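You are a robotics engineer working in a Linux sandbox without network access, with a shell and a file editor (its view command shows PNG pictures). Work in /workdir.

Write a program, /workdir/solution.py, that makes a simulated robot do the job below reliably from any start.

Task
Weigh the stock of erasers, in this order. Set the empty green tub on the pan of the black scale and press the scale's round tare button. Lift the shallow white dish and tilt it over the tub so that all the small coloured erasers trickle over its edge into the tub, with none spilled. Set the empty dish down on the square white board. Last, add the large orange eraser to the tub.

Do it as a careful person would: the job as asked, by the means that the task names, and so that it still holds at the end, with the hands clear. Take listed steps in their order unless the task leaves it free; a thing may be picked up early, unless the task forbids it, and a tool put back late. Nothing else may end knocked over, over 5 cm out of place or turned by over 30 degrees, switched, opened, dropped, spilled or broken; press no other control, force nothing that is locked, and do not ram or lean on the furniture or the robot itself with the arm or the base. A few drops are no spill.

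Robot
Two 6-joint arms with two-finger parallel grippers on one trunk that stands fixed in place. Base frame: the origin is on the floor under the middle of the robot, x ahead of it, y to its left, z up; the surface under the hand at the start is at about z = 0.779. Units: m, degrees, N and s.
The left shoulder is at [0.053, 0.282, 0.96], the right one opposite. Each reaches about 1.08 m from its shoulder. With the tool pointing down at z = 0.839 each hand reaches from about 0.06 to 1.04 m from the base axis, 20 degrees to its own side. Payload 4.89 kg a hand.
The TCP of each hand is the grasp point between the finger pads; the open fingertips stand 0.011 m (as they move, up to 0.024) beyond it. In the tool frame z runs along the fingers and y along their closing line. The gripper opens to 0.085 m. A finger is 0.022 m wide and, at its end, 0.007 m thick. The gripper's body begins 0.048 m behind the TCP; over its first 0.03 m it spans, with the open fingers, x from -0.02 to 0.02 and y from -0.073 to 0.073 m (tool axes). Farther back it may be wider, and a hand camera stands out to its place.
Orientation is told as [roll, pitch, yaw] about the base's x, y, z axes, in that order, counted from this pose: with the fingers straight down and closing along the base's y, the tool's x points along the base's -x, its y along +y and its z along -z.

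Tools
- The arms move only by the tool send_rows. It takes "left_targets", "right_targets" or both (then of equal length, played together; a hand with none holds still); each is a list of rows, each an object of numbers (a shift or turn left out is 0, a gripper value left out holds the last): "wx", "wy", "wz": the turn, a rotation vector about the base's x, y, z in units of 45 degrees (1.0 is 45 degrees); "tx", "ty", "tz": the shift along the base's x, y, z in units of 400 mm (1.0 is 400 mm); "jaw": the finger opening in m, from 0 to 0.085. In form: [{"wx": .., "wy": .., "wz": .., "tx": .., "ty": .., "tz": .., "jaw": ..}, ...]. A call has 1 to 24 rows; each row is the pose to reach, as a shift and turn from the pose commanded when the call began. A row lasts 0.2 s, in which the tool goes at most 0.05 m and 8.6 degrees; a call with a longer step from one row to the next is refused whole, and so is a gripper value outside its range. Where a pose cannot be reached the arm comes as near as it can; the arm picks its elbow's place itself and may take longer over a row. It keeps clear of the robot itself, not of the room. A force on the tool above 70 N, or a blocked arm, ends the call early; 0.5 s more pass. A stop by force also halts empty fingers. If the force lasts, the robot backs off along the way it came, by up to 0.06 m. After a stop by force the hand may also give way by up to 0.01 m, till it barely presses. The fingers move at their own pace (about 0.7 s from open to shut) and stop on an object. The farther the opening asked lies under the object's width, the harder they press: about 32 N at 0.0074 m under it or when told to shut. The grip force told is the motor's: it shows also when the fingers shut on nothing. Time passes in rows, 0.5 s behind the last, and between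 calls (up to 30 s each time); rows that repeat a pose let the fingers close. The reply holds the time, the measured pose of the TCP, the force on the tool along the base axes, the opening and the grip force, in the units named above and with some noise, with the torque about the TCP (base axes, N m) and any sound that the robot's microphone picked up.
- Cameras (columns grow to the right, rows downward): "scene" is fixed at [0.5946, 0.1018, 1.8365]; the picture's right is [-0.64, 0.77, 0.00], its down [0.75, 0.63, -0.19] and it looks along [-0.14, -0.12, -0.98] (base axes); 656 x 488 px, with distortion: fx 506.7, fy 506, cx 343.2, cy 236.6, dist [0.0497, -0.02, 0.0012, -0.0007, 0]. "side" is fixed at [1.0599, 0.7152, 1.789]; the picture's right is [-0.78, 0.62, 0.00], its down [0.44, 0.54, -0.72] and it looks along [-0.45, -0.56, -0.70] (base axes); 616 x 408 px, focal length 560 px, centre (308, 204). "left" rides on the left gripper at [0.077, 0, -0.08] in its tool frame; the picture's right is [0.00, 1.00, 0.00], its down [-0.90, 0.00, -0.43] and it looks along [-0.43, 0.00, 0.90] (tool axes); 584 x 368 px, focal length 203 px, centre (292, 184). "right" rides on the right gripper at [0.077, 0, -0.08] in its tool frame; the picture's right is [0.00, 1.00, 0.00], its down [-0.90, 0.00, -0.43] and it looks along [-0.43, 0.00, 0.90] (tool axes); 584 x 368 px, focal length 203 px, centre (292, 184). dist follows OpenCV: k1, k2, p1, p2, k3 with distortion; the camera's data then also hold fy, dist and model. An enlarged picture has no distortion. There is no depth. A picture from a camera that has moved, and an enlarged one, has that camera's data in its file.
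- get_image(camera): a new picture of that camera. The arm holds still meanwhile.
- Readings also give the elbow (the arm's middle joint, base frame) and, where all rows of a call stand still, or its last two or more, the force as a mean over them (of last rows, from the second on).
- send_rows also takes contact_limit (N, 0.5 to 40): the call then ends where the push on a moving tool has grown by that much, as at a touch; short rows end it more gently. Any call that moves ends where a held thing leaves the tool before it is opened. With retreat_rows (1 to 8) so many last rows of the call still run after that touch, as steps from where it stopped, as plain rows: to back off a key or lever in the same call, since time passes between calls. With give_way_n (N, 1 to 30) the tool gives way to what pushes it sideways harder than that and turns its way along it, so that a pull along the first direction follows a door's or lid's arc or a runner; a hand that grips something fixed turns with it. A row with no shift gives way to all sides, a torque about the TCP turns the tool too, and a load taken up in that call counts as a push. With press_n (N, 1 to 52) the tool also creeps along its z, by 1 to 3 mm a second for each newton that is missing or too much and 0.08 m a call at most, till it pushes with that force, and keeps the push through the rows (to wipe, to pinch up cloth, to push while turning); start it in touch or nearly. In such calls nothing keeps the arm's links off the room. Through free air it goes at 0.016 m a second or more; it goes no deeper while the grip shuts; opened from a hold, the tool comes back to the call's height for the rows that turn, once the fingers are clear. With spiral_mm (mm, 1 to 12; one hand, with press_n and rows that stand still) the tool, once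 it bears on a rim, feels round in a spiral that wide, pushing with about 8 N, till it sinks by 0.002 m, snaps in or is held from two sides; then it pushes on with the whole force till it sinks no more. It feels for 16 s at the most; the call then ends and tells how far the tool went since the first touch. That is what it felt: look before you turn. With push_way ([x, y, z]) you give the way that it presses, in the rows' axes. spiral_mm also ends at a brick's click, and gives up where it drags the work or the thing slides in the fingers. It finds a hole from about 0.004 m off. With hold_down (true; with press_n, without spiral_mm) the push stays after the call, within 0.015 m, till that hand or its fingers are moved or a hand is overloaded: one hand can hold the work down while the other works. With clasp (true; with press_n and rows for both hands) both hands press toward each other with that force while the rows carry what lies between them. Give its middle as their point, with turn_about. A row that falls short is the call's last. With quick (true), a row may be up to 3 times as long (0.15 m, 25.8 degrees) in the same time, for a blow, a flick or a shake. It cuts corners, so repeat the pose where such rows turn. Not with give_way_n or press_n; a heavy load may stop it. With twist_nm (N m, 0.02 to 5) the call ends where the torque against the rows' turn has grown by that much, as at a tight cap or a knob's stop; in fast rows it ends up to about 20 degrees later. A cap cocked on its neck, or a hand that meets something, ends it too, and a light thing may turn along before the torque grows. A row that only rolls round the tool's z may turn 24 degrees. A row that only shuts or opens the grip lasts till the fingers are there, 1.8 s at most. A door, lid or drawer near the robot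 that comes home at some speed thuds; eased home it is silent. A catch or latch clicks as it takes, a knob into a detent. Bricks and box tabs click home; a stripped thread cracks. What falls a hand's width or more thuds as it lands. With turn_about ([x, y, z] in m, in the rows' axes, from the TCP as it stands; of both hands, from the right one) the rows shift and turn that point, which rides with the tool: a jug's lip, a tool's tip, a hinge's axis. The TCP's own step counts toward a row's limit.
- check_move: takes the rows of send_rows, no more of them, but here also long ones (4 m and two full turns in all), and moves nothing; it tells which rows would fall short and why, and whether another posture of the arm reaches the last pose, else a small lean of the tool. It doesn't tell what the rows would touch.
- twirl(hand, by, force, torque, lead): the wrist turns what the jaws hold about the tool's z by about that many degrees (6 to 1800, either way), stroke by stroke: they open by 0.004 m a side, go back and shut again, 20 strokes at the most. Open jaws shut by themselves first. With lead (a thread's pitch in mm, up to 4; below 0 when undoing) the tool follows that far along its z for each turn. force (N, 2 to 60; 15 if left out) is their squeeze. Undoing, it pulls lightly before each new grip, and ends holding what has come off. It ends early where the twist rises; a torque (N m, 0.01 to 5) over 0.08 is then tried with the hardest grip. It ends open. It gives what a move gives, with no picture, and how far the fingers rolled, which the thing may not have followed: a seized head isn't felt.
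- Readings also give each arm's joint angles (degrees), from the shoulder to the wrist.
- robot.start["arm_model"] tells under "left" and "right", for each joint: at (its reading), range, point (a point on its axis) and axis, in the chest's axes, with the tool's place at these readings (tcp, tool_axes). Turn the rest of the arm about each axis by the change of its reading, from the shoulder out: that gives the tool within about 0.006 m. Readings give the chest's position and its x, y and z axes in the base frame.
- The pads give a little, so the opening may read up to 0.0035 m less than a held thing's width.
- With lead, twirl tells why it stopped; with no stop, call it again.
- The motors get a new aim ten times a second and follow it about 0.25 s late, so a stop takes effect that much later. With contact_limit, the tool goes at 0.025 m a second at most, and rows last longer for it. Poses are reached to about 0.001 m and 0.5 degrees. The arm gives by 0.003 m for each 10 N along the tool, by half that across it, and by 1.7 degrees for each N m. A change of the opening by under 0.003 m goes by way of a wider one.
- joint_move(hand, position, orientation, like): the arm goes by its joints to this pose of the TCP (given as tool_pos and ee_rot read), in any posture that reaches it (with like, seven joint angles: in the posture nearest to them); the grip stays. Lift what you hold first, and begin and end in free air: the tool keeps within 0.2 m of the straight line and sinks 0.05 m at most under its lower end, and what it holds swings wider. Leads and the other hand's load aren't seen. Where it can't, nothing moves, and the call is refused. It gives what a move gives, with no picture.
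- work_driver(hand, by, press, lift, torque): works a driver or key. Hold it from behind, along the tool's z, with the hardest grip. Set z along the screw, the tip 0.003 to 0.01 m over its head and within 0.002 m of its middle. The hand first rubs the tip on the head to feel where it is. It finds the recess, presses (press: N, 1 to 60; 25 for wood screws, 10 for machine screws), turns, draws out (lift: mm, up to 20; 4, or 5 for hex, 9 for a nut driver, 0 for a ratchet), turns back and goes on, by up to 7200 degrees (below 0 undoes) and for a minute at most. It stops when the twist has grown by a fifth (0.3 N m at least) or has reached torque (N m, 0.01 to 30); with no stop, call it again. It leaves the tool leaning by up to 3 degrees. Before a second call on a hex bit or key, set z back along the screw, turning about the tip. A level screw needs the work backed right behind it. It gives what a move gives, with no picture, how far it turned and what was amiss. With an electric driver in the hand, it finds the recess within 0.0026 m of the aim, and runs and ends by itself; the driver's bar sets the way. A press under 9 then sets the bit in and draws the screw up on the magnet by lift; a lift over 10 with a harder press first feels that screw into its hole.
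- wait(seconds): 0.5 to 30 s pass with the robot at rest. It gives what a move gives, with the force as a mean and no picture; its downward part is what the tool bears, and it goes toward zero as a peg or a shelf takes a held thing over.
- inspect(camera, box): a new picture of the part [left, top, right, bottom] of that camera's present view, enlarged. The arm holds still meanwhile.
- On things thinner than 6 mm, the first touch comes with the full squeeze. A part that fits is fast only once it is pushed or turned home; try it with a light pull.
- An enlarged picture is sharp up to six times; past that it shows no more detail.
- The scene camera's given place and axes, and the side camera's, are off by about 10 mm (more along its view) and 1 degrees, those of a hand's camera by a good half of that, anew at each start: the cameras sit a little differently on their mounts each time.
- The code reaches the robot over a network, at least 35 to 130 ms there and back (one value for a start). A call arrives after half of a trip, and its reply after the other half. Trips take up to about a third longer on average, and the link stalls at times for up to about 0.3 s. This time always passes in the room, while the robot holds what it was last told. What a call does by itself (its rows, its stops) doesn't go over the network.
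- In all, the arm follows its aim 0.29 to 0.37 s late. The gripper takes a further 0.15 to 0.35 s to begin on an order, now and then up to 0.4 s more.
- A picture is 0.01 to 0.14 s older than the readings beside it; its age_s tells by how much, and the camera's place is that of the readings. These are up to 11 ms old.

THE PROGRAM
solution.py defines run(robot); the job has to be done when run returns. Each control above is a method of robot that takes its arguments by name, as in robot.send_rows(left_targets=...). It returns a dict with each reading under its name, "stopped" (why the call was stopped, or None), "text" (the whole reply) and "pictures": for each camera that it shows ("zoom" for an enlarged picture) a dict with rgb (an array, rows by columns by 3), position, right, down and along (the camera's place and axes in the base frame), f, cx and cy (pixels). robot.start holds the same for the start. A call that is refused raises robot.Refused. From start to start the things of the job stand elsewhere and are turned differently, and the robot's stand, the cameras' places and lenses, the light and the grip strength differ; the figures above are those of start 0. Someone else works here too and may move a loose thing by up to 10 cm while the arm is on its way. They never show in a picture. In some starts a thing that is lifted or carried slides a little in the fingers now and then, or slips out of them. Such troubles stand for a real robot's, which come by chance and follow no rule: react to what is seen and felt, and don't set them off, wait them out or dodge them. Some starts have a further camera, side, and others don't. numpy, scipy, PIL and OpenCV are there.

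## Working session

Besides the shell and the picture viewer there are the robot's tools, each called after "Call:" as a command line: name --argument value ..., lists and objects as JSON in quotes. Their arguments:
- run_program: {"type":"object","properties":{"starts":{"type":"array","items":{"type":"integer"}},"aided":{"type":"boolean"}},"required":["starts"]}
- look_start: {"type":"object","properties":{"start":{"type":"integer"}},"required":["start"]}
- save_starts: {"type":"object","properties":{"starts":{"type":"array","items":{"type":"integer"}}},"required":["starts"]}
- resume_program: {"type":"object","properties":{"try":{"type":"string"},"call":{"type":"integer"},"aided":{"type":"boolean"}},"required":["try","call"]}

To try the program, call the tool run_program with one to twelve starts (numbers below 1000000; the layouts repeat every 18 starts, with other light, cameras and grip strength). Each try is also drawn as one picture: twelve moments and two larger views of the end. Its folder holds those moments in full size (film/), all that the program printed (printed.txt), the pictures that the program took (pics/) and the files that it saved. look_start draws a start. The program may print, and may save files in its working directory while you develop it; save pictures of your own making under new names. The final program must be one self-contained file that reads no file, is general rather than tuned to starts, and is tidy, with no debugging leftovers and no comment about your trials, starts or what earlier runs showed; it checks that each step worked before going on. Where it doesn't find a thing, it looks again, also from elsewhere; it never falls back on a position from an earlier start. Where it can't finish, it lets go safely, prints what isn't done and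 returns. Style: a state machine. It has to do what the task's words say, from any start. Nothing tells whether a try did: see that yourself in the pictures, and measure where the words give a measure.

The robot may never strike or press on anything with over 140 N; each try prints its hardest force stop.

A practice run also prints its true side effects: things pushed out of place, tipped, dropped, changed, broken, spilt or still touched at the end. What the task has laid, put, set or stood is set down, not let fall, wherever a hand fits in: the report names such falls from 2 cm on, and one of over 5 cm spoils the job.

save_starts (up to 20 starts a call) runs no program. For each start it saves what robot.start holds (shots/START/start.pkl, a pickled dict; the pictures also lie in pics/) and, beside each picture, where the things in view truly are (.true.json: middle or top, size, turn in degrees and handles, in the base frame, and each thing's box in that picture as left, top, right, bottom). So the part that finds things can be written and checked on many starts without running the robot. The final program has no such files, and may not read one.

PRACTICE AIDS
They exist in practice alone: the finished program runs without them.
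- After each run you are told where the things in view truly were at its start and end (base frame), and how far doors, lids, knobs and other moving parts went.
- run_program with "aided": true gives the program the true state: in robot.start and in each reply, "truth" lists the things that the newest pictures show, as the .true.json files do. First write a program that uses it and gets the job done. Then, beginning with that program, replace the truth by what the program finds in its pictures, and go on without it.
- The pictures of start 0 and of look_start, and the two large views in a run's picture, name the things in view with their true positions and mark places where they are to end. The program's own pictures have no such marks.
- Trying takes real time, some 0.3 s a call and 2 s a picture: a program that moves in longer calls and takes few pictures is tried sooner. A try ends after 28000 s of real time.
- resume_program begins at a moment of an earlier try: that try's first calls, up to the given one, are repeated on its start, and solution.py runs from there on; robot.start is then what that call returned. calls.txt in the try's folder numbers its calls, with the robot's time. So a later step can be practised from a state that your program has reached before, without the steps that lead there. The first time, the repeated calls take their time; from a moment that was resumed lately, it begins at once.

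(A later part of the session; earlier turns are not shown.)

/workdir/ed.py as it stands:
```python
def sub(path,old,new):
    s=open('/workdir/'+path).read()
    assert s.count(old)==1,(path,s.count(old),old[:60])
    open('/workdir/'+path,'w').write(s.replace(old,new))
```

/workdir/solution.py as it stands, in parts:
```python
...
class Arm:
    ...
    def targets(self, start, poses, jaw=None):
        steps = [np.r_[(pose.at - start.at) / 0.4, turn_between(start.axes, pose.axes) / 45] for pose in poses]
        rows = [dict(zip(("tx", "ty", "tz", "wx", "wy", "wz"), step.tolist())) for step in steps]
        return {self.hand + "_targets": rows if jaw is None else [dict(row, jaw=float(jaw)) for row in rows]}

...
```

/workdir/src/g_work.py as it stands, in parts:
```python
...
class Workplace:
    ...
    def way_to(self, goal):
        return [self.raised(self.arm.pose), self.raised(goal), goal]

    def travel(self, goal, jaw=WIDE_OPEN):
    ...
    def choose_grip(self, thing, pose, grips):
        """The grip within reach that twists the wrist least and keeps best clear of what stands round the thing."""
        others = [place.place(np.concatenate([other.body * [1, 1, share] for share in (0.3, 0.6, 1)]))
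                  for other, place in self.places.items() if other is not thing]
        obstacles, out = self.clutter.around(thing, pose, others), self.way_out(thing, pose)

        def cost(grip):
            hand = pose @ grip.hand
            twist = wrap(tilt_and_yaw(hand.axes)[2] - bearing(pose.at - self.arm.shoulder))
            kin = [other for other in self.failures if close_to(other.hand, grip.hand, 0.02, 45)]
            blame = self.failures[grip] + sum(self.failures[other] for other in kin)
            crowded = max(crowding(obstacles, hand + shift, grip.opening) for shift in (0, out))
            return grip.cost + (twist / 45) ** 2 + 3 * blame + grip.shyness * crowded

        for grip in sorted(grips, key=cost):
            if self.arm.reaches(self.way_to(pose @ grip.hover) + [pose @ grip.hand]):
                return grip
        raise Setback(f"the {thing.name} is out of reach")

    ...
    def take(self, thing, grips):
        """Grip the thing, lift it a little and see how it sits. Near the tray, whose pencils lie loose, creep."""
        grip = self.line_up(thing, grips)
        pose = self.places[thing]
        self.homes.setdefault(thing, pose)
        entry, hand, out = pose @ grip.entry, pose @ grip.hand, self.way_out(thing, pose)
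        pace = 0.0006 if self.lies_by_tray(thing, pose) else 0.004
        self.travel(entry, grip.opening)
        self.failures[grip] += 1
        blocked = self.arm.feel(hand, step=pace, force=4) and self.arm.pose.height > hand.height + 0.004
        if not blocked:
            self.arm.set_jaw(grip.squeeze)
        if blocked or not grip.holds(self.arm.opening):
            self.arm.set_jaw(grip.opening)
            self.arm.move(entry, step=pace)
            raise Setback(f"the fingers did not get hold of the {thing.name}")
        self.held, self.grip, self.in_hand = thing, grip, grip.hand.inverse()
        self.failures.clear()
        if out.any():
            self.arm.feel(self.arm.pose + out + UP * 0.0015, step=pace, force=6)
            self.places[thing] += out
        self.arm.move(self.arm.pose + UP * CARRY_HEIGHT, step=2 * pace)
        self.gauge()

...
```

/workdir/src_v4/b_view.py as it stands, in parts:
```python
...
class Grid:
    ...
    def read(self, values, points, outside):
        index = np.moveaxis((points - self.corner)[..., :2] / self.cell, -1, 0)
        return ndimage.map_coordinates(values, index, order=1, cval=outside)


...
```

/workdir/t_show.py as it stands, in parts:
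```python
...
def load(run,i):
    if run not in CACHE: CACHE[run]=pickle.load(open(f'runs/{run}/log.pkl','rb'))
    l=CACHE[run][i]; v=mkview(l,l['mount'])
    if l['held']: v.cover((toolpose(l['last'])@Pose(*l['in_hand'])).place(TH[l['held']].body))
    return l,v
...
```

View /workdir/v/a.png

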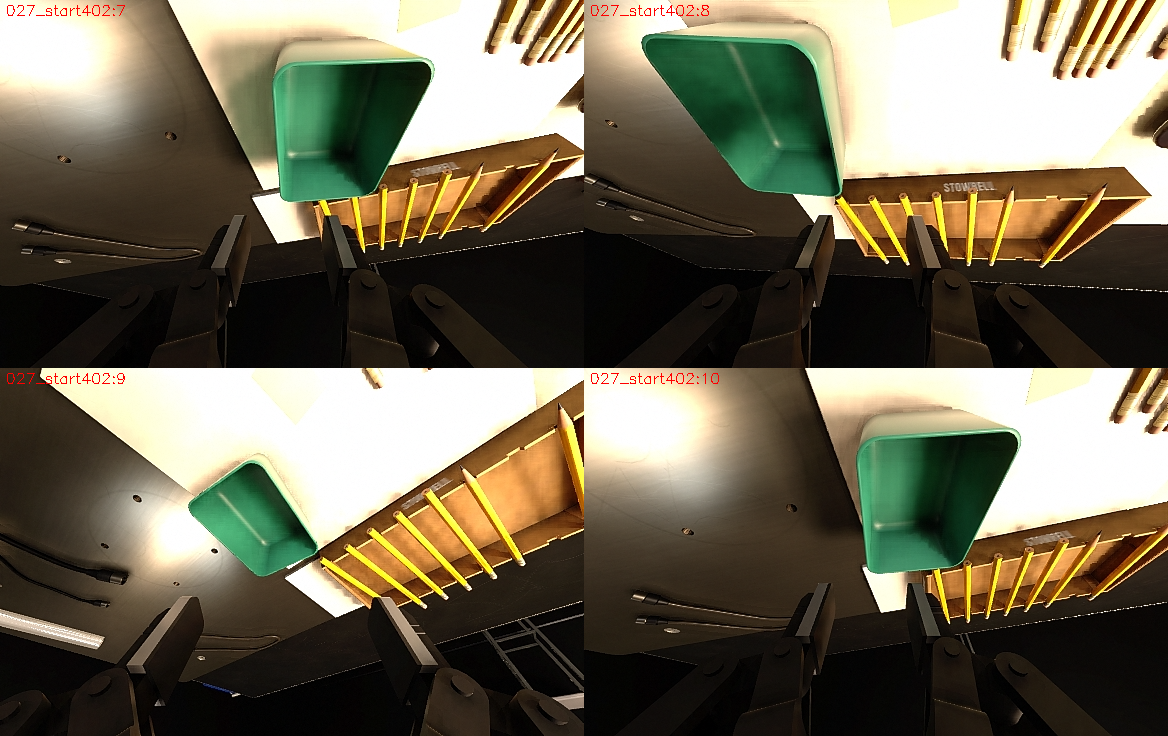

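```bash
cd /workdir && cat src/c_fit.py src/d_things.py; sed -n 1,36p src/e_plan.py; sed -n '74,$p' src/e_plan.py
```

```text
# ---------------------------------------------------------------- fitting shapes to pictures

LEVEL = np.array([0.05, 0.05, 0, 0, 0, 30.0])
ANY_HEIGHT = np.array([0.05, 0.05, 0.01, 0, 0, 30.0])
ANY_TILT = np.array([0.05, 0.05, 0.02, 15, 15, 30.0])
SLIGHTLY = np.array([0.001, 0.001, 0.001, 0, 0, 1.0])


@dataclass(frozen=True)
class Shape:
    """How a thing shows in one channel: lines(eye) gives points and directions, the brighter side on their left."""
    channel: str
    contrast: float
    lines: Callable
    ridge: bool = False


@dataclass(frozen=True)
class Match:
    pose: Pose
    seen: float      # the share of the shape's lines that is in view
    agree: float     # the share of those that the picture bears out


def ring(edge, drop, eye):
    """The lines round a light slab: along its top, or drop lower where the eye sees that side."""
    points, normals = edge
    side_shows = (normals * (eye - points)).sum(1) > 0
    return points - np.outer(side_shows * drop, UP), np.cross(UP, normals)


def silhouette(corners, eye):
    """The outline of a convex body as seen from the eye."""
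    sights = (corners - eye) @ Rotation.align_vectors([corners.mean(0) - eye], [UP])[0].as_matrix()
    flat = sights[:, :2] / np.maximum(sights[:, 2:], 1e-4)
    loop = corners[cv2.convexHull(flat.astype(np.float32), clockwise=True, returnPoints=False)[:, 0]]
    sides = np.roll(loop, -1, 0) - loop
    ends = np.cumsum(np.linalg.norm(sides, axis=1))
    stations = (np.arange(100) + 0.5) / 100 * ends[-1]
    side = np.searchsorted(ends, stations)
    along = sides[side] / np.linalg.norm(sides[side], axis=1, keepdims=True)
    return loop[side] + sides[side] - along * (ends[side] - stations)[:, None], along


def trace(view, shape, pose, reach):
    """Search up to reach pixels across each line of the shape for the edge in the picture."""
    eye = pose.inverse().place(view.camera.at)
    points, along = shape.lines(eye)
    across = np.cross(along, points - eye)
    across /= np.linalg.norm(across, axis=1, keepdims=True)
    pixel = np.linalg.norm(points - eye, axis=1) / view.focus[0]
    offsets = np.linspace(-1, 1, 65) * (reach + 4)
    probes = pose.place(points[:, None] + (across * pixel[:, None])[:, None] * offsets[:, None])
    blur = max(1.0, reach / 10) / (offsets[1] - offsets[0])
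    order, gain = (2, -blur ** 2) if shape.ridge else (1, blur)
    profile = view.sample(view.channels[shape.channel], probes)
    response = ndimage.gaussian_filter1d(profile, blur, 1, order, mode="nearest") * gain
    free = ndimage.minimum_filter1d(view.sample(view.open, probes), int(4 * blur) | 1, 1) > 0.9
    best = np.argmax(response * free * np.exp(-0.5 * (offsets / reach) ** 2), 1)
    found = (response * free)[np.arange(len(points)), best] > shape.contrast
    return np.column_stack([points, across, pixel, offsets[best], found, free[:, 32]])


def fit(views, shape, pose, freedom=LEVEL, reach=12):
    """Pull the pose onto the shape's lines in the pictures; freedom says how far it may go each way."""
    for span in np.geomspace(reach, 2, 7).tolist() + [2, 2]:
        rows = np.concatenate([trace(view, shape, pose, span) for view in views])
        points, across, (pixel, offset, found, free) = rows[:, :3], rows[:, 3:6], rows[:, 6:].T
        effect = np.c_[across, np.radians(np.cross(points, across))] * freedom / pixel[:, None]
        step = np.zeros(6)
        for tolerance in (span, span / 2, span / 3):
            weights = found * free / (1 + ((effect @ step - offset) / tolerance) ** 2) ** 2
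            step = np.linalg.solve(effect.T * weights @ effect + np.eye(6) * span ** 2, effect.T * weights @ offset)
        pose = pose.nudged(step * freedom)
    close = np.abs(effect @ step - offset) < np.maximum(1.5, 0.0015 / pixel)
    return Match(pose, free.mean(), (found * free * close).sum() / max(free.sum(), 1))


def best_fit(views, shape, guesses, freedom=LEVEL, reach=12, seen=0.5, agree=0.7):
    """The pose that the pictures bear out best among the guesses, or None if they bear out none."""
    matches = [fit(views, shape, guess, freedom, reach) for guess in guesses]
    matches = [match for match in matches if match.seen >= seen and match.agree >= agree]
    return max(matches, key=lambda match: match.agree).pose if matches else None


def sweep(grid, values, points, weights, turns, count=4):
    """The level poses at which the weighted points gather the most from a map, best first."""
    reach = int(np.linalg.norm(points[:, :2], axis=1).max() / grid.cell) + 1
    scores = []
    for yaw in turns:
        kernel = np.zeros((2 * reach + 1,) * 2, np.float32)
        cells = np.round(points @ turn(UP * yaw).T / grid.cell).astype(int) + reach
        np.add.at(kernel, (cells[:, 0], cells[:, 1]), weights)
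        scores.append(cv2.filter2D(values, -1, kernel, borderType=cv2.BORDER_CONSTANT))
    scores = np.array(scores)
    peaks = np.argwhere(scores == ndimage.maximum_filter(scores, 7, mode=("wrap", "nearest", "nearest")))
    peaks = peaks[np.argsort(-scores[tuple(peaks.T)])[:count]]
    return [Pose.level(grid.point(row, column), turns[index]) for index, row, column in peaks]


def blobs(grid, mask, smallest, largest):
    """The middles of the mask's patches whose area lies between the two sizes, largest first."""
    _, _, stats, middles = cv2.connectedComponentsWithStats(mask.astype(np.uint8))
    areas, middles = stats[1:, cv2.CC_STAT_AREA] * grid.cell ** 2, middles[1:, ::-1]
    return [grid.point(*middles[index]) for index in np.argsort(-areas) if smallest <= areas[index] <= largest]


# ---------------------------------------------------------------- the things of the job
# Each thing's frame has x along its length and its origin in the middle of its top.

TUB_SIZE = np.array([0.115, 0.085, 0.055])
TUB_RIM = outline(0.115, 0.085, 0.012)[0]
TUB_BODY = np.r_[TUB_RIM, outline(0.099, 0.069, 0.009, -UP * 0.055)[0]]
TUB = Shape("green", 0.006, partial(silhouette, TUB_BODY))

DISH_SIZE = np.array([0.1, 0.075, 0.02])
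DISH_BODY = np.r_[outline(0.1, 0.075, 0.012)[0], outline(0.1, 0.075, 0.012, -UP * 0.02)[0]]
DISH_RIM = outline(0.098, 0.073, 0.011)
DISH = Shape("light", 0.012, partial(ring, DISH_RIM, 0.0), ridge=True)

ERASER_SIZE = np.array([0.062, 0.022, 0.012])
ERASER_BODY = block((-0.031, -0.011, -0.012), (0.031, 0.011, 0))
ERASER_EDGE = outline(0.062, 0.022, 0.0005, -UP * 0.002, spacing=0.002)
BARE_END_EDGE = tuple(part[ERASER_EDGE[0][:, 0] > 0.014] for part in ERASER_EDGE)
FAINT_OUTLINE = 0.036       # the desk's own marks stay under this
SLEEVE_MIDDLE = np.array([-0.0105, 0, 0])
SLEEVE_EDGE = outline(0.0385, 0.0226, 0.0005, SLEEVE_MIDDLE, spacing=0.002)
SLEEVE_SIDE_EDGE = tuple(part[SLEEVE_EDGE[0][:, 1] > 0.006] for part in SLEEVE_EDGE)
SLEEVE_COLOURS = ((25, 10, 0.62, 0.3), (36, 8, 0.55, 0.94))     # the second where the picture is overexposed
SLEEVE_TOP = np.array(list(product(np.linspace(-0.025, 0.004, 12), np.linspace(-0.007, 0.007, 7), [0])))
SLEEVE, SLEEVE_SIDE = (Shape("orange", 0.025, partial(ring, edge, 0.011 * (np.abs(edge[1][:, 1]) > 0.99)))
                       for edge in (SLEEVE_EDGE, SLEEVE_SIDE_EDGE))

ANY_ORANGE = (28, 14, 0.5, 0.2)
SMALL_ERASER_COLOURS = {"pink": (2, 18, 0.2, 0.25), "orange": (33, 9, 0.5, 0.3),
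                        "green": (110, 20, 0.28, 0.25), "blue": (205, 25, 0.15, 0.25)}
BLEACHED_COLOURS = {"pale green": (105, 25, 0.12, 0.9), "pale blue": (200, 30, 0.05, 0.9)}

SCALE_SIZE = np.array([0.22, 0.168, 0.018])
PAN_MIDDLE = np.array([0.018, 0, 0])
DISPLAY_MIDDLE = np.array([-0.086, 0, 0])
BUTTON_TOP = np.array([-0.086, -0.055, 0.003])
BUTTON_PRESSED = 0.0008     # the height of a fingertip that holds the button down
ZERO_TEXT_WIDTH = 0.036     # a wider text on the display has a sign or a second digit
SCALE_EDGE = outline(0.22, 0.168, 0.02, spacing=0.008)
DISPLAY_EDGE = outline(0.026, 0.062, 0.0005, DISPLAY_MIDDLE, spacing=0.002)


def scale_lines(eye):
    body, display = ring(SCALE_EDGE, 0.014, eye), ring(DISPLAY_EDGE, 0.0, eye)
    return np.r_[body[0], display[0]], np.r_[-body[1], display[1]]


SCALE = Shape("light", 0.04, scale_lines)
DISPLAY = Shape("light", 0.04, partial(ring, DISPLAY_EDGE, 0.0))

BOARD_SIZE = np.array([0.305, 0.305, 0.006])
BOARD = Shape("light", 0.02, partial(ring, outline(*BOARD_SIZE[:2], 0.001, spacing=0.008), 0.0))

TRAY_SIZE = np.array([0.279, 0.15, 0.035])
TRAY_BODY = block(TRAY_SIZE * [-0.5, -0.5, -1], TRAY_SIZE * [0.5, 0.5, 0])
TRAY = Shape("brown", 0.01, partial(silhouette, TRAY_BODY))

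WORK_MIDDLE = np.array([0.65, 0.0, 0.0])


def work_area(height, cell):
    return Grid.around(WORK_MIDDLE + UP * height, 0.6, cell)


def mosaic(views, images, grid):
    """The mean of one image a view on the grid, and 0 where no view reaches."""
    seen = np.array([view.sample(view.open, grid.points()) > 0.9 for view in views])
    values = np.array([view.sample(image, grid.points()) for view, image in zip(views, images)])
    return ((values * seen).sum(0) / np.maximum(seen.sum(0), 1)).astype(np.float32)


def find_scale(views, height):
    """A black slab with a pale desk round it and a light display at one end."""
    grid = work_area(height, 0.004)
    border, body = outline(0.24, 0.188, 0.03)[0], outline(0.2, 0.148, 0.01)[0]
    display = outline(0.012, 0.046, 0.001, DISPLAY_MIDDLE)[0]
    weights = np.r_[np.ones(len(border)), -np.ones(len(body)), np.ones(len(display))]
    pale = mosaic(views, [2 * view.pale() - 1 for view in views], grid)
    guesses = sweep(grid, pale, np.r_[border, body, display], weights, range(0, 360, 5))
    scale = best_fit(views, SCALE, guesses, ANY_HEIGHT, reach=6, seen=0.4)
    return scale and fit(views, DISPLAY, scale, np.array([0.01, 0.01, 0.01, 0, 0, 0]), reach=3).pose


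def shows_zero(view, scale):
    """Whether the text on the scale's display is as short as a zero's, or None where it can't be made out."""
    along, across = np.meshgrid(np.arange(-0.027, 0.0271, 0.0005), np.arange(-0.007, 0.0071, 0.0005))
    points = scale.place(DISPLAY_MIDDLE + np.stack([across, along, np.zeros_like(along)], -1))
    light = view.sample(view.channels["light"], points)
    ink = (ndimage.grey_closing(light, (1, 21)) - light).max(0)
    if view.sample(view.open, points).min() < 0.9 or ink.max() < 0.1:
        return None
    return np.ptp(along[0, ink > 0.3 * ink.max()]) < ZERO_TEXT_WIDTH


def find_board(views, desk):
    """A square that is lighter just inside its edge than just outside."""
    grid = work_area(desk + 0.02, 0.004)
    relief = mosaic(views, [np.clip(detail(view.channels["light"], 4), -0.02, 0.02) for view in views], grid)
    border, body = (outline(*BOARD_SIZE[:2] + margin, 0.001)[0] for margin in (0.012, -0.012))
    weights = np.r_[-np.ones(len(border)), np.ones(len(body))]
    guesses = sweep(grid, relief, np.r_[border, body], weights, range(0, 90, 2))
    return best_fit(views, BOARD, guesses, ANY_HEIGHT, reach=5, seen=0.3, agree=0.6)


def find_tray(views, board):
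    """The brown pencil tray at the board's level. One end overhangs the desk, so a thing can get under it."""
    grid = work_area(board.height + TRAY_SIZE[2], 0.004)
    brown = mosaic(views, [np.float32(view.channels["brown"] > 0.05) for view in views], grid)
    border, body = (outline(*TRAY_SIZE[:2] + margin, 0.001)[0] for margin in (0.05, -0.02))
    weights = np.r_[-np.ones(len(border)), np.ones(len(body))]
    guesses = sweep(grid, brown, np.r_[border, body], weights, range(0, 180, 3))
    return best_fit(views, TRAY, guesses, LEVEL, reach=8, seen=0.3, agree=0.5)


def find_tub(view, floor):
    grid = work_area(floor + TUB_SIZE[2] / 2, 0.003)
    green = view.sample(view.channels["green"] * view.open, grid.points()) > 0.03
    guesses = [Pose.level(middle + UP * TUB_SIZE[2] / 2, yaw)
               for middle in blobs(grid, green, 0.003, 0.08)[:2] for yaw in (0, 45, 90, 135)]
    return best_fit([view], TUB, guesses, ANY_HEIGHT, reach=40, seen=0.6, agree=0.8)


def find_small_erasers(view, floor):
    """The colour and place of each patch of a small eraser's colour and size."""
    grid = work_area(floor + 0.008, 0.0015)
    maps = {name: view.sample(view.open * view.tinted(*colour), grid.points()) > 0.5
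            for name, colour in (SMALL_ERASER_COLOURS | BLEACHED_COLOURS).items()}
    return [(name, middle) for name, mask in maps.items() for middle in blobs(grid, mask, 0.00015, 0.0011)]


def find_dish(view, desk, near):
    """A light rim within a hand's breadth of the given place: on the desk, on something low, or propped on it."""
    rim, wall = DISH_RIM[0], outline(0.088, 0.063, 0.006)[0]
    weights = np.r_[np.ones(len(rim)), np.full(len(wall), -0.5)]
    guesses = []
    for rise in (0, 0.012, 0.025):
        grid = Grid.around([*near[:2], desk + rise + DISH_SIZE[2]], 0.16, 0.0015)
        pale, light = (view.sample(image, grid.points()) for image in (view.pale(), view.channels["light"]))
        ridges = np.clip(detail(light, 3), 0, 0.03) * pale
        guesses += [guess for guess in sweep(grid, ridges, np.r_[rim, wall], weights, range(0, 180, 4))
                    if grid.read(pale, guess.place(rim), 0).mean() > 0.6]
    dish = best_fit([view], DISH, guesses, ANY_TILT, reach=7, seen=0.6, agree=0.85)
    return dish if dish is not None and view.mean(view.pale(), dish.place(rim)) > 0.88 else None


def find_full_dish(view, desk):
    """The dish, near the place where the most colours of small erasers come together."""
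    patches = find_small_erasers(view, desk)
    spots = np.array([middle for _, middle in patches])
    company = [len({name for name, middle in patches if np.linalg.norm(middle - spot) < 0.08}) for spot in spots]
    dish = find_dish(view, desk, spots[np.argmax(company)]) if patches else None
    return dish if dish is not None and inside(dish, DISH_SIZE, spots).any() else None


def sleeve_coloured(view):
    return np.any([view.tinted(*colour) for colour in SLEEVE_COLOURS], 0)


def sleeve_guesses(view, floor):
    """Poses of the eraser on the orange patches that fit its sleeve best, each turned both ways."""
    grid = work_area(floor + ERASER_SIZE[2] / 2, 0.002)
    orange = view.sample(view.channels["orange"] * view.open * sleeve_coloured(view), grid.points())
    body = np.concatenate([outline(0.032, width, 0.001)[0] for width in (0.004, 0.014)])
    border = outline(0.05, 0.036, 0.001)[0]
    weights = np.r_[np.ones(len(body)), -np.ones(len(border))]
    return [(middle + UP * ERASER_SIZE[2] / 2).nudged([0, 0, 0, 0, 0, yaw]).nudged([*-SLEEVE_MIDDLE, 0, 0, 0])
            for middle in sweep(grid, orange, np.r_[body, border], weights, range(0, 180, 10)) for yaw in (0, 180)]


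def bare_end_outline(view, eraser):
    """How clearly a pale end shows its outline there; a hidden one counts as faint."""
    points, normals = BARE_END_EDGE
    reach = max(0.003, 2.5 * np.linalg.norm(eraser.at - view.camera.at) / view.focus[0])
    probes = eraser.place(points[:, None] + normals[:, None] * np.linspace(-reach, reach, 13)[:, None])
    visible, pale, light = (view.sample(image, probes) for image in (view.open, view.pale(), view.channels["light"]))
    bumps = np.ptp(light - np.linspace(light[:, 0], light[:, -1], 13, axis=1), axis=1) * (pale[:, 0] > 0.5)
    visible = visible.min(1) > 0.9
    return np.median(bumps[visible]) if visible.mean() > 0.3 else FAINT_OUTLINE


def toward_white_end(view, sleeve, known):
    """The sleeve's pose with x toward the end that shows a pale outline, or in doubt is as it was known."""
    ends = [sleeve, sleeve.nudged([*2 * SLEEVE_MIDDLE, 0, 0, 180])]
    outlines = [bare_end_outline(view, end) for end in ends]
    if max(outlines) >= max(FAINT_OUTLINE, 1.5 * min(outlines)):
        return ends[np.argmax(outlines)]
    return next((end for end in ends if known and close_to(end, known, 0.008, 10)), None)


def find_eraser(view, floor, known):
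    """An orange sleeve with a white end sticking out of it.

    Once the eraser is known, a part of the sleeve will do, or one long side as when it lies on edge.
    """
    kinds = [(SLEEVE, 0.0, 0.8)] + ([(SLEEVE, 0.0, 0.4), (SLEEVE_SIDE, -0.005, 0.9)] if known else [])
    for (shape, inset, seen), guess in product(kinds, sleeve_guesses(view, floor)):
        sleeve = best_fit([view], shape, [guess.nudged([0, inset, 0, 0, 0, 0])], LEVEL, reach=8, seen=seen, agree=0.85)
        if sleeve and view.mean(sleeve_coloured(view), sleeve.place(SLEEVE_TOP)) > 0.5:
            if eraser := toward_white_end(view, sleeve, known):
                return eraser
    return None


def colour_area(view, tub, colour):
    """How much of the tub's floor looks this colour."""
    grid = Grid.around(tub.at - UP * (TUB_SIZE[2] - 0.012), 0.07, 0.001)
    tinted = view.tinted(*colour) & view.shadow(tub.place(TUB_RIM))
    patches = ndimage.binary_opening(view.sample(view.open * tinted, grid.points()) > 0.5, np.ones((6, 6)))
    return patches.sum() * grid.cell ** 2


def inside(pose, size, points, margin=0.0):
    """Which points lie over or under the thing's outline, widened by the margin."""
    return (np.abs(pose.inverse().place(points)[..., :2]) < size[:2] / 2 + margin).all(-1)


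# ---------------------------------------------------------------- grips and the room they need

@dataclass(frozen=True, eq=False)
class Grip:
    hand: Pose                  # the tool in the thing's frame
    hover: Pose                 # where it waits before, with the thing in plain view
    entry: Pose                 # where its straight way in begins
    opening: float              # the fingers' gap on the way in
    squeeze: float              # the gap asked for while holding
    width: float                # the gap that shows that the thing is held
    cost: float                 # the cheapest grip is tried first
    shyness: float              # what it costs to come close to other things
    swivel: float = 12.0        # how far the thing is expected to turn between the pads, where that can be seen

    def holds(self, gap):
        return abs(gap - self.width) <= max(0.0017, self.width / 12)


def wall_grips(size, depth, slant, opening, width, leans):
    """Pinch the middle of one wall from above, slanted as the wall is, with the fingertips so deep under the rim."""
    for quarter, side, (cost, lean) in product(range(4), (-90, 90), enumerate(leans)):
        out = heading(90 * quarter)
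        at = out * (size[quarter % 2] - width) / 2 + UP * (fingertip(0) - depth)
        hand = Pose(at, turn(np.cross(UP, out) * slant) @ Pose.tool(at, 90 * quarter + side, lean).axes)
        yield Grip(hand, hand + UP * 0.075, hand + UP * 0.075, opening, 0.0, width, 2 * cost, shyness=10)


def pouring_grips():
    """Span the dish from its rear end with a low hand, so that it can pour over its front end."""
    for lean, cost in ((55, 0), (40, 2)):
        hand = Pose.tool([-0.025, 0, -0.001], 180, lean)
        yield Grip(hand, hand + [-0.03, 0, 0.04], hand + UP * 0.04, 0.085, 0.06, DISH_SIZE[1], cost, shyness=0)


class Clutter:
    """The fixed things, and the space just over the desk that no picture has yet shown to be empty."""

    def __init__(self, views, desk, slabs):
        self.plane = work_area(desk, 0.005)
        patches, _ = ndimage.label(mosaic(views, [view.pale() for view in views], self.plane) > 0.7)
        largest = np.uint8(patches == np.argmax(np.bincount(patches.ravel())[1:]) + 1)
        self.desk_top = cv2.fillConvexPoly(np.float32(largest), cv2.convexHull(cv2.findNonZero(largest)), 1)
        self.solid = np.concatenate([slab.place(filled(size)) for slab, size in slabs])
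        self.points = np.concatenate([self.plane.points() + UP * rise for rise in np.arange(0.005, 0.09, 0.005)])
        self.unknown = ~np.any([inside(slab, size, self.points, margin=0.015) for slab, size in slabs], 0)
        for view in views:
            self.carve(view)

    def carve(self, view):
        """A line of sight is free if it ends on the pale desk, or passes its edge and meets nothing coloured."""
        eye = view.camera.at
        ends = eye + (self.points - eye) * (self.plane.corner[2] - eye[2]) / (self.points[..., 2:] - eye[2])
        pale = view.sample(cv2.erode(view.pale(), None), self.points)
        colourless = view.sample(cv2.erode(view.colourless(), None), self.points)
        self.unknown &= np.where(self.plane.read(self.desk_top, ends, 0) > 0.5, pale, colourless) < 0.5

    def around(self, thing, pose, others):
        """A search tree of all that may stand near the thing, with the other things' points."""
        unknown = self.points[self.unknown]
        points = np.concatenate([unknown[~inside(pose, thing.size, unknown, margin=0.012)], self.solid, *others])
        return cKDTree(points[np.linalg.norm(points - pose.at, axis=1) < 0.25])


def crowding(obstacles, hand, opening):
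    """0 for a hand with room all round, 1 for one that touches, and more the deeper it is in the obstacles."""
    room = 0.015
    gaps = np.minimum(obstacles.query(hand.place(hand_points(opening)), distance_upper_bound=room)[0], room)
    return (1 - gaps.min() / room) ** 2 + np.sqrt((gaps < 0.003).mean() * 20)


def pouring(tub, tilt):
    """The dish tilted with its front edge just over the near half of the tub."""
    lip = [-0.03, 0, 0.008 + DISH_SIZE[2] * max(0.0, np.cos(np.radians(tilt)))]
    return tub.nudged([*lip, 0, tilt, 0]).nudged([-DISH_SIZE[0] / 2, 0, 0, 0, 0, 0])


def dish_spots(view, board, shoulder):
    """Poses for the dish on the bare part of the board, those with room and near its middle first."""
    grid = Grid.around([0, 0, 0], BOARD_SIZE[0] / 2, 0.002)
    pale, white = (view.sample(image, board.place(grid.points())) for image in (view.pale(), view.channels["white"]))
    bare = (pale > 0.5) & (white > np.percentile(white, 65) - 0.14)
    room = ndimage.distance_transform_edt(np.pad(bare, 1))[1:-1, 1:-1] * grid.cell
    footprint = np.concatenate([outline(0.1 * share, 0.095 * share, 0.012 * share, spacing=0.01)[0]
                                for share in (1, 0.7, 0.4, 0.1)])
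    spots = []
    for middle, swing in product(board.place(grid.points()[::5, ::5].reshape(-1, 3)), (85, 65, 45)):
        spot = Pose.level(middle + UP * DISH_SIZE[2], bearing(middle - shoulder) + swing)
        gap = grid.read(room, board.inverse().place(spot.place(footprint)), 0).min()
        away = 0.3 * np.linalg.norm(middle - board.at) + 0.05 * np.linalg.norm(middle - shoulder)
        if gap > 0.004:
            spots.append((away + 0.0001 * abs(swing - 65) - min(gap, 0.01), spot))
    return [spot for _, spot in sorted(spots, key=lambda entry: entry[0])]
```

```bash
cd /workdir && python - <<'E'
import pickle
L=pickle.load(open('runs/027_start402/log.pkl','rb'))
last={}
for i,l in enumerate(L):
    for t in l['truth']:
        if t['name'] in('pencil tray',) or 'scale' in t['name']:
            k=t['name']; v=(t.get('centre'),t.get('yaw'))
            if last.get(k,(None,None))[0]!=v: print(i,l['last']['clock'],k,v,'prev seen',last.get(k,(0,None))[1])
            last[k]=(v,i)
E
sed -n 72,100p runs/027_start402/log.txt | sed 's/ts tub.*eraser \[/E [/' | cut -c1-160
```

```text
0 6.8 kitchen scale pan (None, -90.0) prev seen None
0 6.8 kitchen scale tare button ([0.604, 0.125, 0.779], None) prev seen None
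12 78.1 kitchen scale ([0.69, 0.18, 0.769], -90.0) prev seen None
20 145.0 pencil tray ([0.89, -0.058, 0.802], -89.0) prev seen None
28 265.6 pencil tray ([0.889, -0.074, 0.802], -86.0) prev seen 26
38 444.5 kitchen scale tare button ([0.6, 0.127, 0.779], None) prev seen 37
38 444.5 kitchen scale ([0.686, 0.183, 0.769], -90.0) prev seen 37
40 459.2 kitchen scale tare button ([0.597, 0.128, 0.779], None) prev seen 39
40 459.2 kitchen scale ([0.684, 0.182, 0.769], -90.0) prev seen 39
56 697.9 kitchen scale ([0.683, 0.182, 0.769], -90.0) prev seen 55
 236.7    gauge ('[0.8402, 0.1631, 0.7931] y-68 t0', 'slide', [-1.0, -0.0, 0.0], [-0.0, 1.0, -0.0], 0.0219)
 238.2    stop stopped in row 8 (left hand): the force on the tool changed by as much [] [0.8395, 0.1653, 0.7853] [-0.8, 0.0, 0.1]
 259.1    free_hand ("Setback('the arm fell short of its aim')",)
 262.6    pic 27 E [0.847, 0.091, 0.766] y-68.0 t0;
 262.6    spot ('large eraser', '[0.8471, 0.0907, 0.7709] y-67 t0')
 262.6 ## lies ([0.847, 0.091, 0.766], -68.0) tray ([0.89, -0.058, 0.802], -89.0)
 265.6    pic 28 E [0.847, 0.091, 0.766] y-68.0 t0;
 265.6    spot ('large eraser', '[0.8466, 0.0904, 0.7709] y-68 t0')
 265.6    choose_grip ('large eraser', 120, 72, [-19.0, -7.0, -68.0])
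 270.5    pic 29 E [0.847, 0.091, 0.766] y-68.0 t0;
 270.5    spot ('large eraser', '[0.8466, 0.0913, 0.7709] y-68 t0')
 324.8    pic 30 E [0.845, 0.131, 0.788] y-68.0 t0;
 324.8    gauge ('[0.8451, 0.1308, 0.793] y-68 t0', 'slide', [0.0, 0.0, 0.0], [0.0, 0.0, 0.0], 0.0222)
 327.1    pic 31 E [0.846, 0.153, 0.787] y-68.0 t1;
 327.1    gauge ('[0.8458, 0.1526, 0.7923] y-68 t1', 'slide', [0.0, 0.0, 0.0], [0.0, 0.0, 0.0], 0.0222)
 329.0    stop stopped in row 9 (left hand): the force on the tool changed by as much [] [0.8344, 0.1815, 0.7863] [0.0, 0.6, 0.5]
 335.1    choose_grip ('large eraser', 72, 0, [-19.0, -8.0, -68.0])
 336.7    pic 32 E [0.846, 0.153, 0.766] y-67.0 t0;
 336.7    spot ('large eraser', '[0.8455, 0.1533, 0.7709] y-67 t0')
 347.8    pic 33 E [0.847, 0.153, 0.786] y-67.0 t0;
 347.8    gauge ('[0.8464, 0.1526, 0.7914] y-67 t0', 'slide', [-1.0, -0.0, 0.0], [-0.0, 0.0, 0.0], 0.0221)
 347.8 ## got 0 ([0.847, 0.153, 0.786], -67.0) tray ([0.889, -0.074, 0.802], -86.0)
 352.5    pic 34 E [0.841, 0.162, 0.788] y-68.0 t0;
 352.5    gauge ('[0.8401, 0.1619, 0.7931] y-68 t0', 'slide', [-1.0, -0.0, -0.0], [-0.0, 0.0, 0.0], 0.0221)
 354.1    stop stopped in row 9 (left hand): the force on the tool changed by as much [] [0.8385, 0.1689, 0.7867] [-0.6, -0.9, 0.8]
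 375.1    free_hand ("Setback('the arm fell short of its aim')",)
 378.6    pic 35 E [0.839, 0.08, 0.766] y-47.0 t0;
 378.6    spot ('large eraser', '[0.8387, 0.0794, 0.7709] y-48 t0')
 378.6 ## lies ([0.839, 0.08, 0.766], -47.0) tray ([0.889, -0.074, 0.802], -86.0)
```

```bash
cd /workdir && python - <<'E'
from ed import sub
sub('src/g_work.py','''        self.travel(entry, grip.opening)
        self.failures[grip] += 1
''','''        self.failures[grip] += 1
        self.travel(entry, grip.opening)
''')
sub('src/g_work.py','''self.way_to(pose @ grip.hover) + [pose @ grip.hand]''','''self.way_to(pose @ grip.hover) + [pose @ grip.entry, pose @ grip.hand]''')
E
./build.sh final; awk 'length>120{print FILENAME": "FNR}' solution.py; python -m pyflakes solution.py 2>&1 | head; python - <<'E'
import ast,re
s=open('solution.py').read(); t=ast.parse(s)
names=[]
for n in ast.walk(t):
    if isinstance(n,(ast.FunctionDef,ast.ClassDef)): names.append(n.name)
for n in t.body:
    if isinstance(n,ast.Assign):
        for x in ast.walk(n.targets[0]):
            if isinstance(x,ast.Name): names.append(x.id)
    if isinstance(n,(ast.Import,ast.ImportFrom)):
        names+= [a.asname or a.name for a in n.names]
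print([n for n in set(names) if len(re.findall(r'\b'+n+r'\b',s))<2])
E
cat src/b_view.py; ./build.sh
```

```text
1443 solution.py
python3.13: No module named pyflakes
['__matmul__', '__add__']


# ---------------------------------------------------------------- pictures

@dataclass(frozen=True)
class Grid:
    """A patch of a level plane, cut into cells: rows run along x and columns along y."""
    corner: np.ndarray
    cell: float
    shape: tuple

    @staticmethod
    def around(middle, reach, cell):
        count = round(2 * reach / cell) + 1
        return Grid(np.array(middle, float) - [reach, reach, 0], cell, (count, count))

    def point(self, rows, columns):
        return self.corner + np.stack([rows, columns, np.zeros_like(rows)], -1) * self.cell

    def points(self):
        return self.point(*np.indices(self.shape))

    def read(self, values, points, outside):
        index = np.moveaxis((points - self.corner)[..., :2] / self.cell, -1, 0)
        return ndimage.map_coordinates(values, index, order=1, cval=outside)


class View:
    """A picture with its camera, and which of its pixels the gripper leaves open."""

    def __init__(self, picture, tool, opening, correction=np.zeros(6), gains=np.ones(3)):
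        self.rgb = np.minimum(picture["rgb"] * gains / 255, 1).astype(np.float32)
        red, green, blue = cv2.split(self.rgb)
        self.hue, self.saturation, self.value = cv2.split(cv2.cvtColor(self.rgb, cv2.COLOR_RGB2HSV))
        self.channels = {"light": np.log(blue + 0.05),
                         "white": np.log((blue + 0.05) / (green + 0.05)),
                         "brown": np.clip(red - 1.5 * blue, -0.1, 0.15),
                         "orange": red - green,
                         "green": np.minimum(np.minimum(green - red, 2 * (green - blue)), 0.1)}
        axes = np.column_stack([picture["right"], picture["down"], picture["along"]])
        self.nominal = Pose(np.array(picture["position"], float), Rotation.from_matrix(axes).as_matrix())
        self.camera = self.nominal.nudged(correction)
        self.focus = np.array([picture["f"], picture.get("fy", picture["f"])], float)
        self.centre = np.array([picture["cx"], picture["cy"]], float) - 0.5
        self.lens = np.array(picture.get("dist", np.zeros(5)), float)
        self.open = np.zeros(self.rgb.shape[:2], np.float32)
        self.open[2:-2, 2:-2] = 1
        for part in gripper_parts(opening):
            self.cover(tool.place(part))

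    def project(self, points):
        local = (np.asarray(points) - self.camera.at) @ self.camera.axes
        flat = np.clip(local[..., :2] / np.maximum(local[..., 2:], 1e-4), -8, 8)
        if self.lens.any():
            k1, k2, p1, p2, k3 = self.lens
            square = np.minimum((flat ** 2).sum(-1, keepdims=True), 1.0)
            skew = np.array([p2, p1])
            flat = (flat * (1 + square * (k1 + square * (k2 + square * k3)) + 2 * (flat @ skew)[..., None])
                    + square * skew)
        return flat * self.focus + self.centre

    def sample(self, image, points):
        pixels = self.project(points).astype(np.float32)
        return cv2.remap(image, pixels, None, cv2.INTER_LINEAR, borderMode=cv2.BORDER_CONSTANT)

    def mean(self, image, points):
        """The image's mean over those of the points that are in view."""
        return self.sample(image * self.open, points[None]).sum() / max(self.sample(self.open, points[None]).sum(), 1)

    def tinted(self, hue, spread, saturation, value):
        """The pixels of about this hue that are at least so saturated and so light."""
        return (np.abs(wrap(self.hue - hue)) < spread) & (self.saturation > saturation) & (self.value > value)

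    def pale(self):
        """1 where an open pixel is as light and colourless as the desk, the board or the dish, else 0."""
        return self.open * ((self.saturation < 0.34) & (self.value > 0.4 * np.percentile(self.value, 95)))

    def colourless(self):
        """1 where an open pixel is black, grey or white, else 0."""
        return self.open * ((self.saturation - 0.3) * self.value < 0.03)

    def shadow(self, points, margin=0):
        """The pixels within the convex outline of these points."""
        mask = np.zeros(self.open.shape, np.uint8)
        hull = cv2.convexHull(np.round(self.project(points)).astype(np.int32))
        cv2.fillConvexPoly(mask, hull, 1)
        if margin:
            cv2.polylines(mask, [hull], True, 1, 2 * margin + 1)
        return mask > 0

    def cover(self, points, margin=5):
        self.open[self.shadow(points, margin)] = 0


def detail(image, reach):
    """How much lighter each pixel is than its surroundings."""
    return cv2.GaussianBlur(image, (0, 0), 1) - cv2.GaussianBlur(image, (0, 0), reach)


def white_balance(views):
    """The gains for red, green and blue that give the pale things of the room their usual tone."""
    usual = np.array([1.075, 1.0, 0.835])
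    pale = np.concatenate([view.rgb[(view.open > 0) & (view.saturation < 0.45) & (view.value < 0.98)
                                    & (view.value > 0.5 * np.percentile(view.value, 95))] for view in views])
    gains = usual / np.median(pale / pale[:, 1:2], 0)
    return gains / gains.min()


def mount_correction(views, middle):
    """The hand camera's true seat on the gripper, from marks seen in several hand poses.

    Returns the step from the given camera pose to the true one, and how many marks agree with it.
    """
    grid = Grid.around(middle, 0.33, 0.0012)
    plane = grid.points()
    maps, seen = [], []
    for view in views:
        light = np.log(view.sample(view.rgb.mean(2), plane) + 0.03)
        maps.append(np.clip(128 + 130 * detail(light, 8), 0, 255).astype(np.uint8))
        seen.append(ndimage.minimum_filter(view.sample(view.open, plane), 21))
    marks = cv2.goodFeaturesToTrack(maps[0], 400, 0.02, 7, mask=(seen[0] > 0.5).astype(np.uint8), blockSize=7)
    if marks is None:
        return np.zeros(6), 0
    sights, good = [], []
    for view, picture, visible in zip(views, maps, seen):
        there, ok, _ = cv2.calcOpticalFlowPyrLK(maps[0], picture, marks, None, winSize=(15, 15), maxLevel=3)
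        back, _, _ = cv2.calcOpticalFlowPyrLK(picture, maps[0], there, None, winSize=(15, 15), maxLevel=3)
        points = grid.point(there[:, 0, 1], there[:, 0, 0])
        good.append((ok[:, 0] > 0) & (np.abs(back - marks).max((1, 2)) < 0.5) & (grid.read(visible, points, 0) > 0.5))
        sight = (points - view.camera.at) @ view.camera.axes
        sights.append(sight / np.linalg.norm(sight, axis=1, keepdims=True))
    keep = np.sum(good, 0) >= 3
    sights, good = np.array(sights)[:, keep], np.array(good)[:, keep]
    if keep.sum() < 12:
        return np.zeros(6), 0

    def misses(step, weights):
        cameras = [view.nominal.nudged(step) for view in views]
        rays = np.array([sight @ camera.axes.T for sight, camera in zip(sights, cameras)])
        eyes = np.array([camera.at for camera in cameras])[:, None]
        across = (np.eye(3) - rays[..., None] * rays[..., None, :]) * weights[..., None, None]
        spots = np.linalg.solve(across.sum(0) + 1e-9 * np.eye(3), (across @ eyes[..., None]).sum(0))[..., 0]
        return np.cross(rays, spots - eyes) / np.linalg.norm(spots - eyes, axis=-1, keepdims=True)

    spread = np.array([0.005] * 3 + [0.6] * 3)
    step, weights = np.zeros(6), good.astype(float)
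    for tolerance in (0.02, 0.008, 0.004, 0.002, 0.002):
        def residuals(step):
            return np.r_[(misses(step, weights) * np.sqrt(weights)[..., None]).ravel() / 0.002, step / spread]
        step = least_squares(residuals, step, x_scale=spread).x
        miss = np.linalg.norm(misses(step, weights), axis=-1)
        weights = good / (1 + (miss / tolerance) ** 2) ** 2
    return step, int((np.sum(good & (miss < 0.004), 0) >= 3).sum())
1504 solution.py
```

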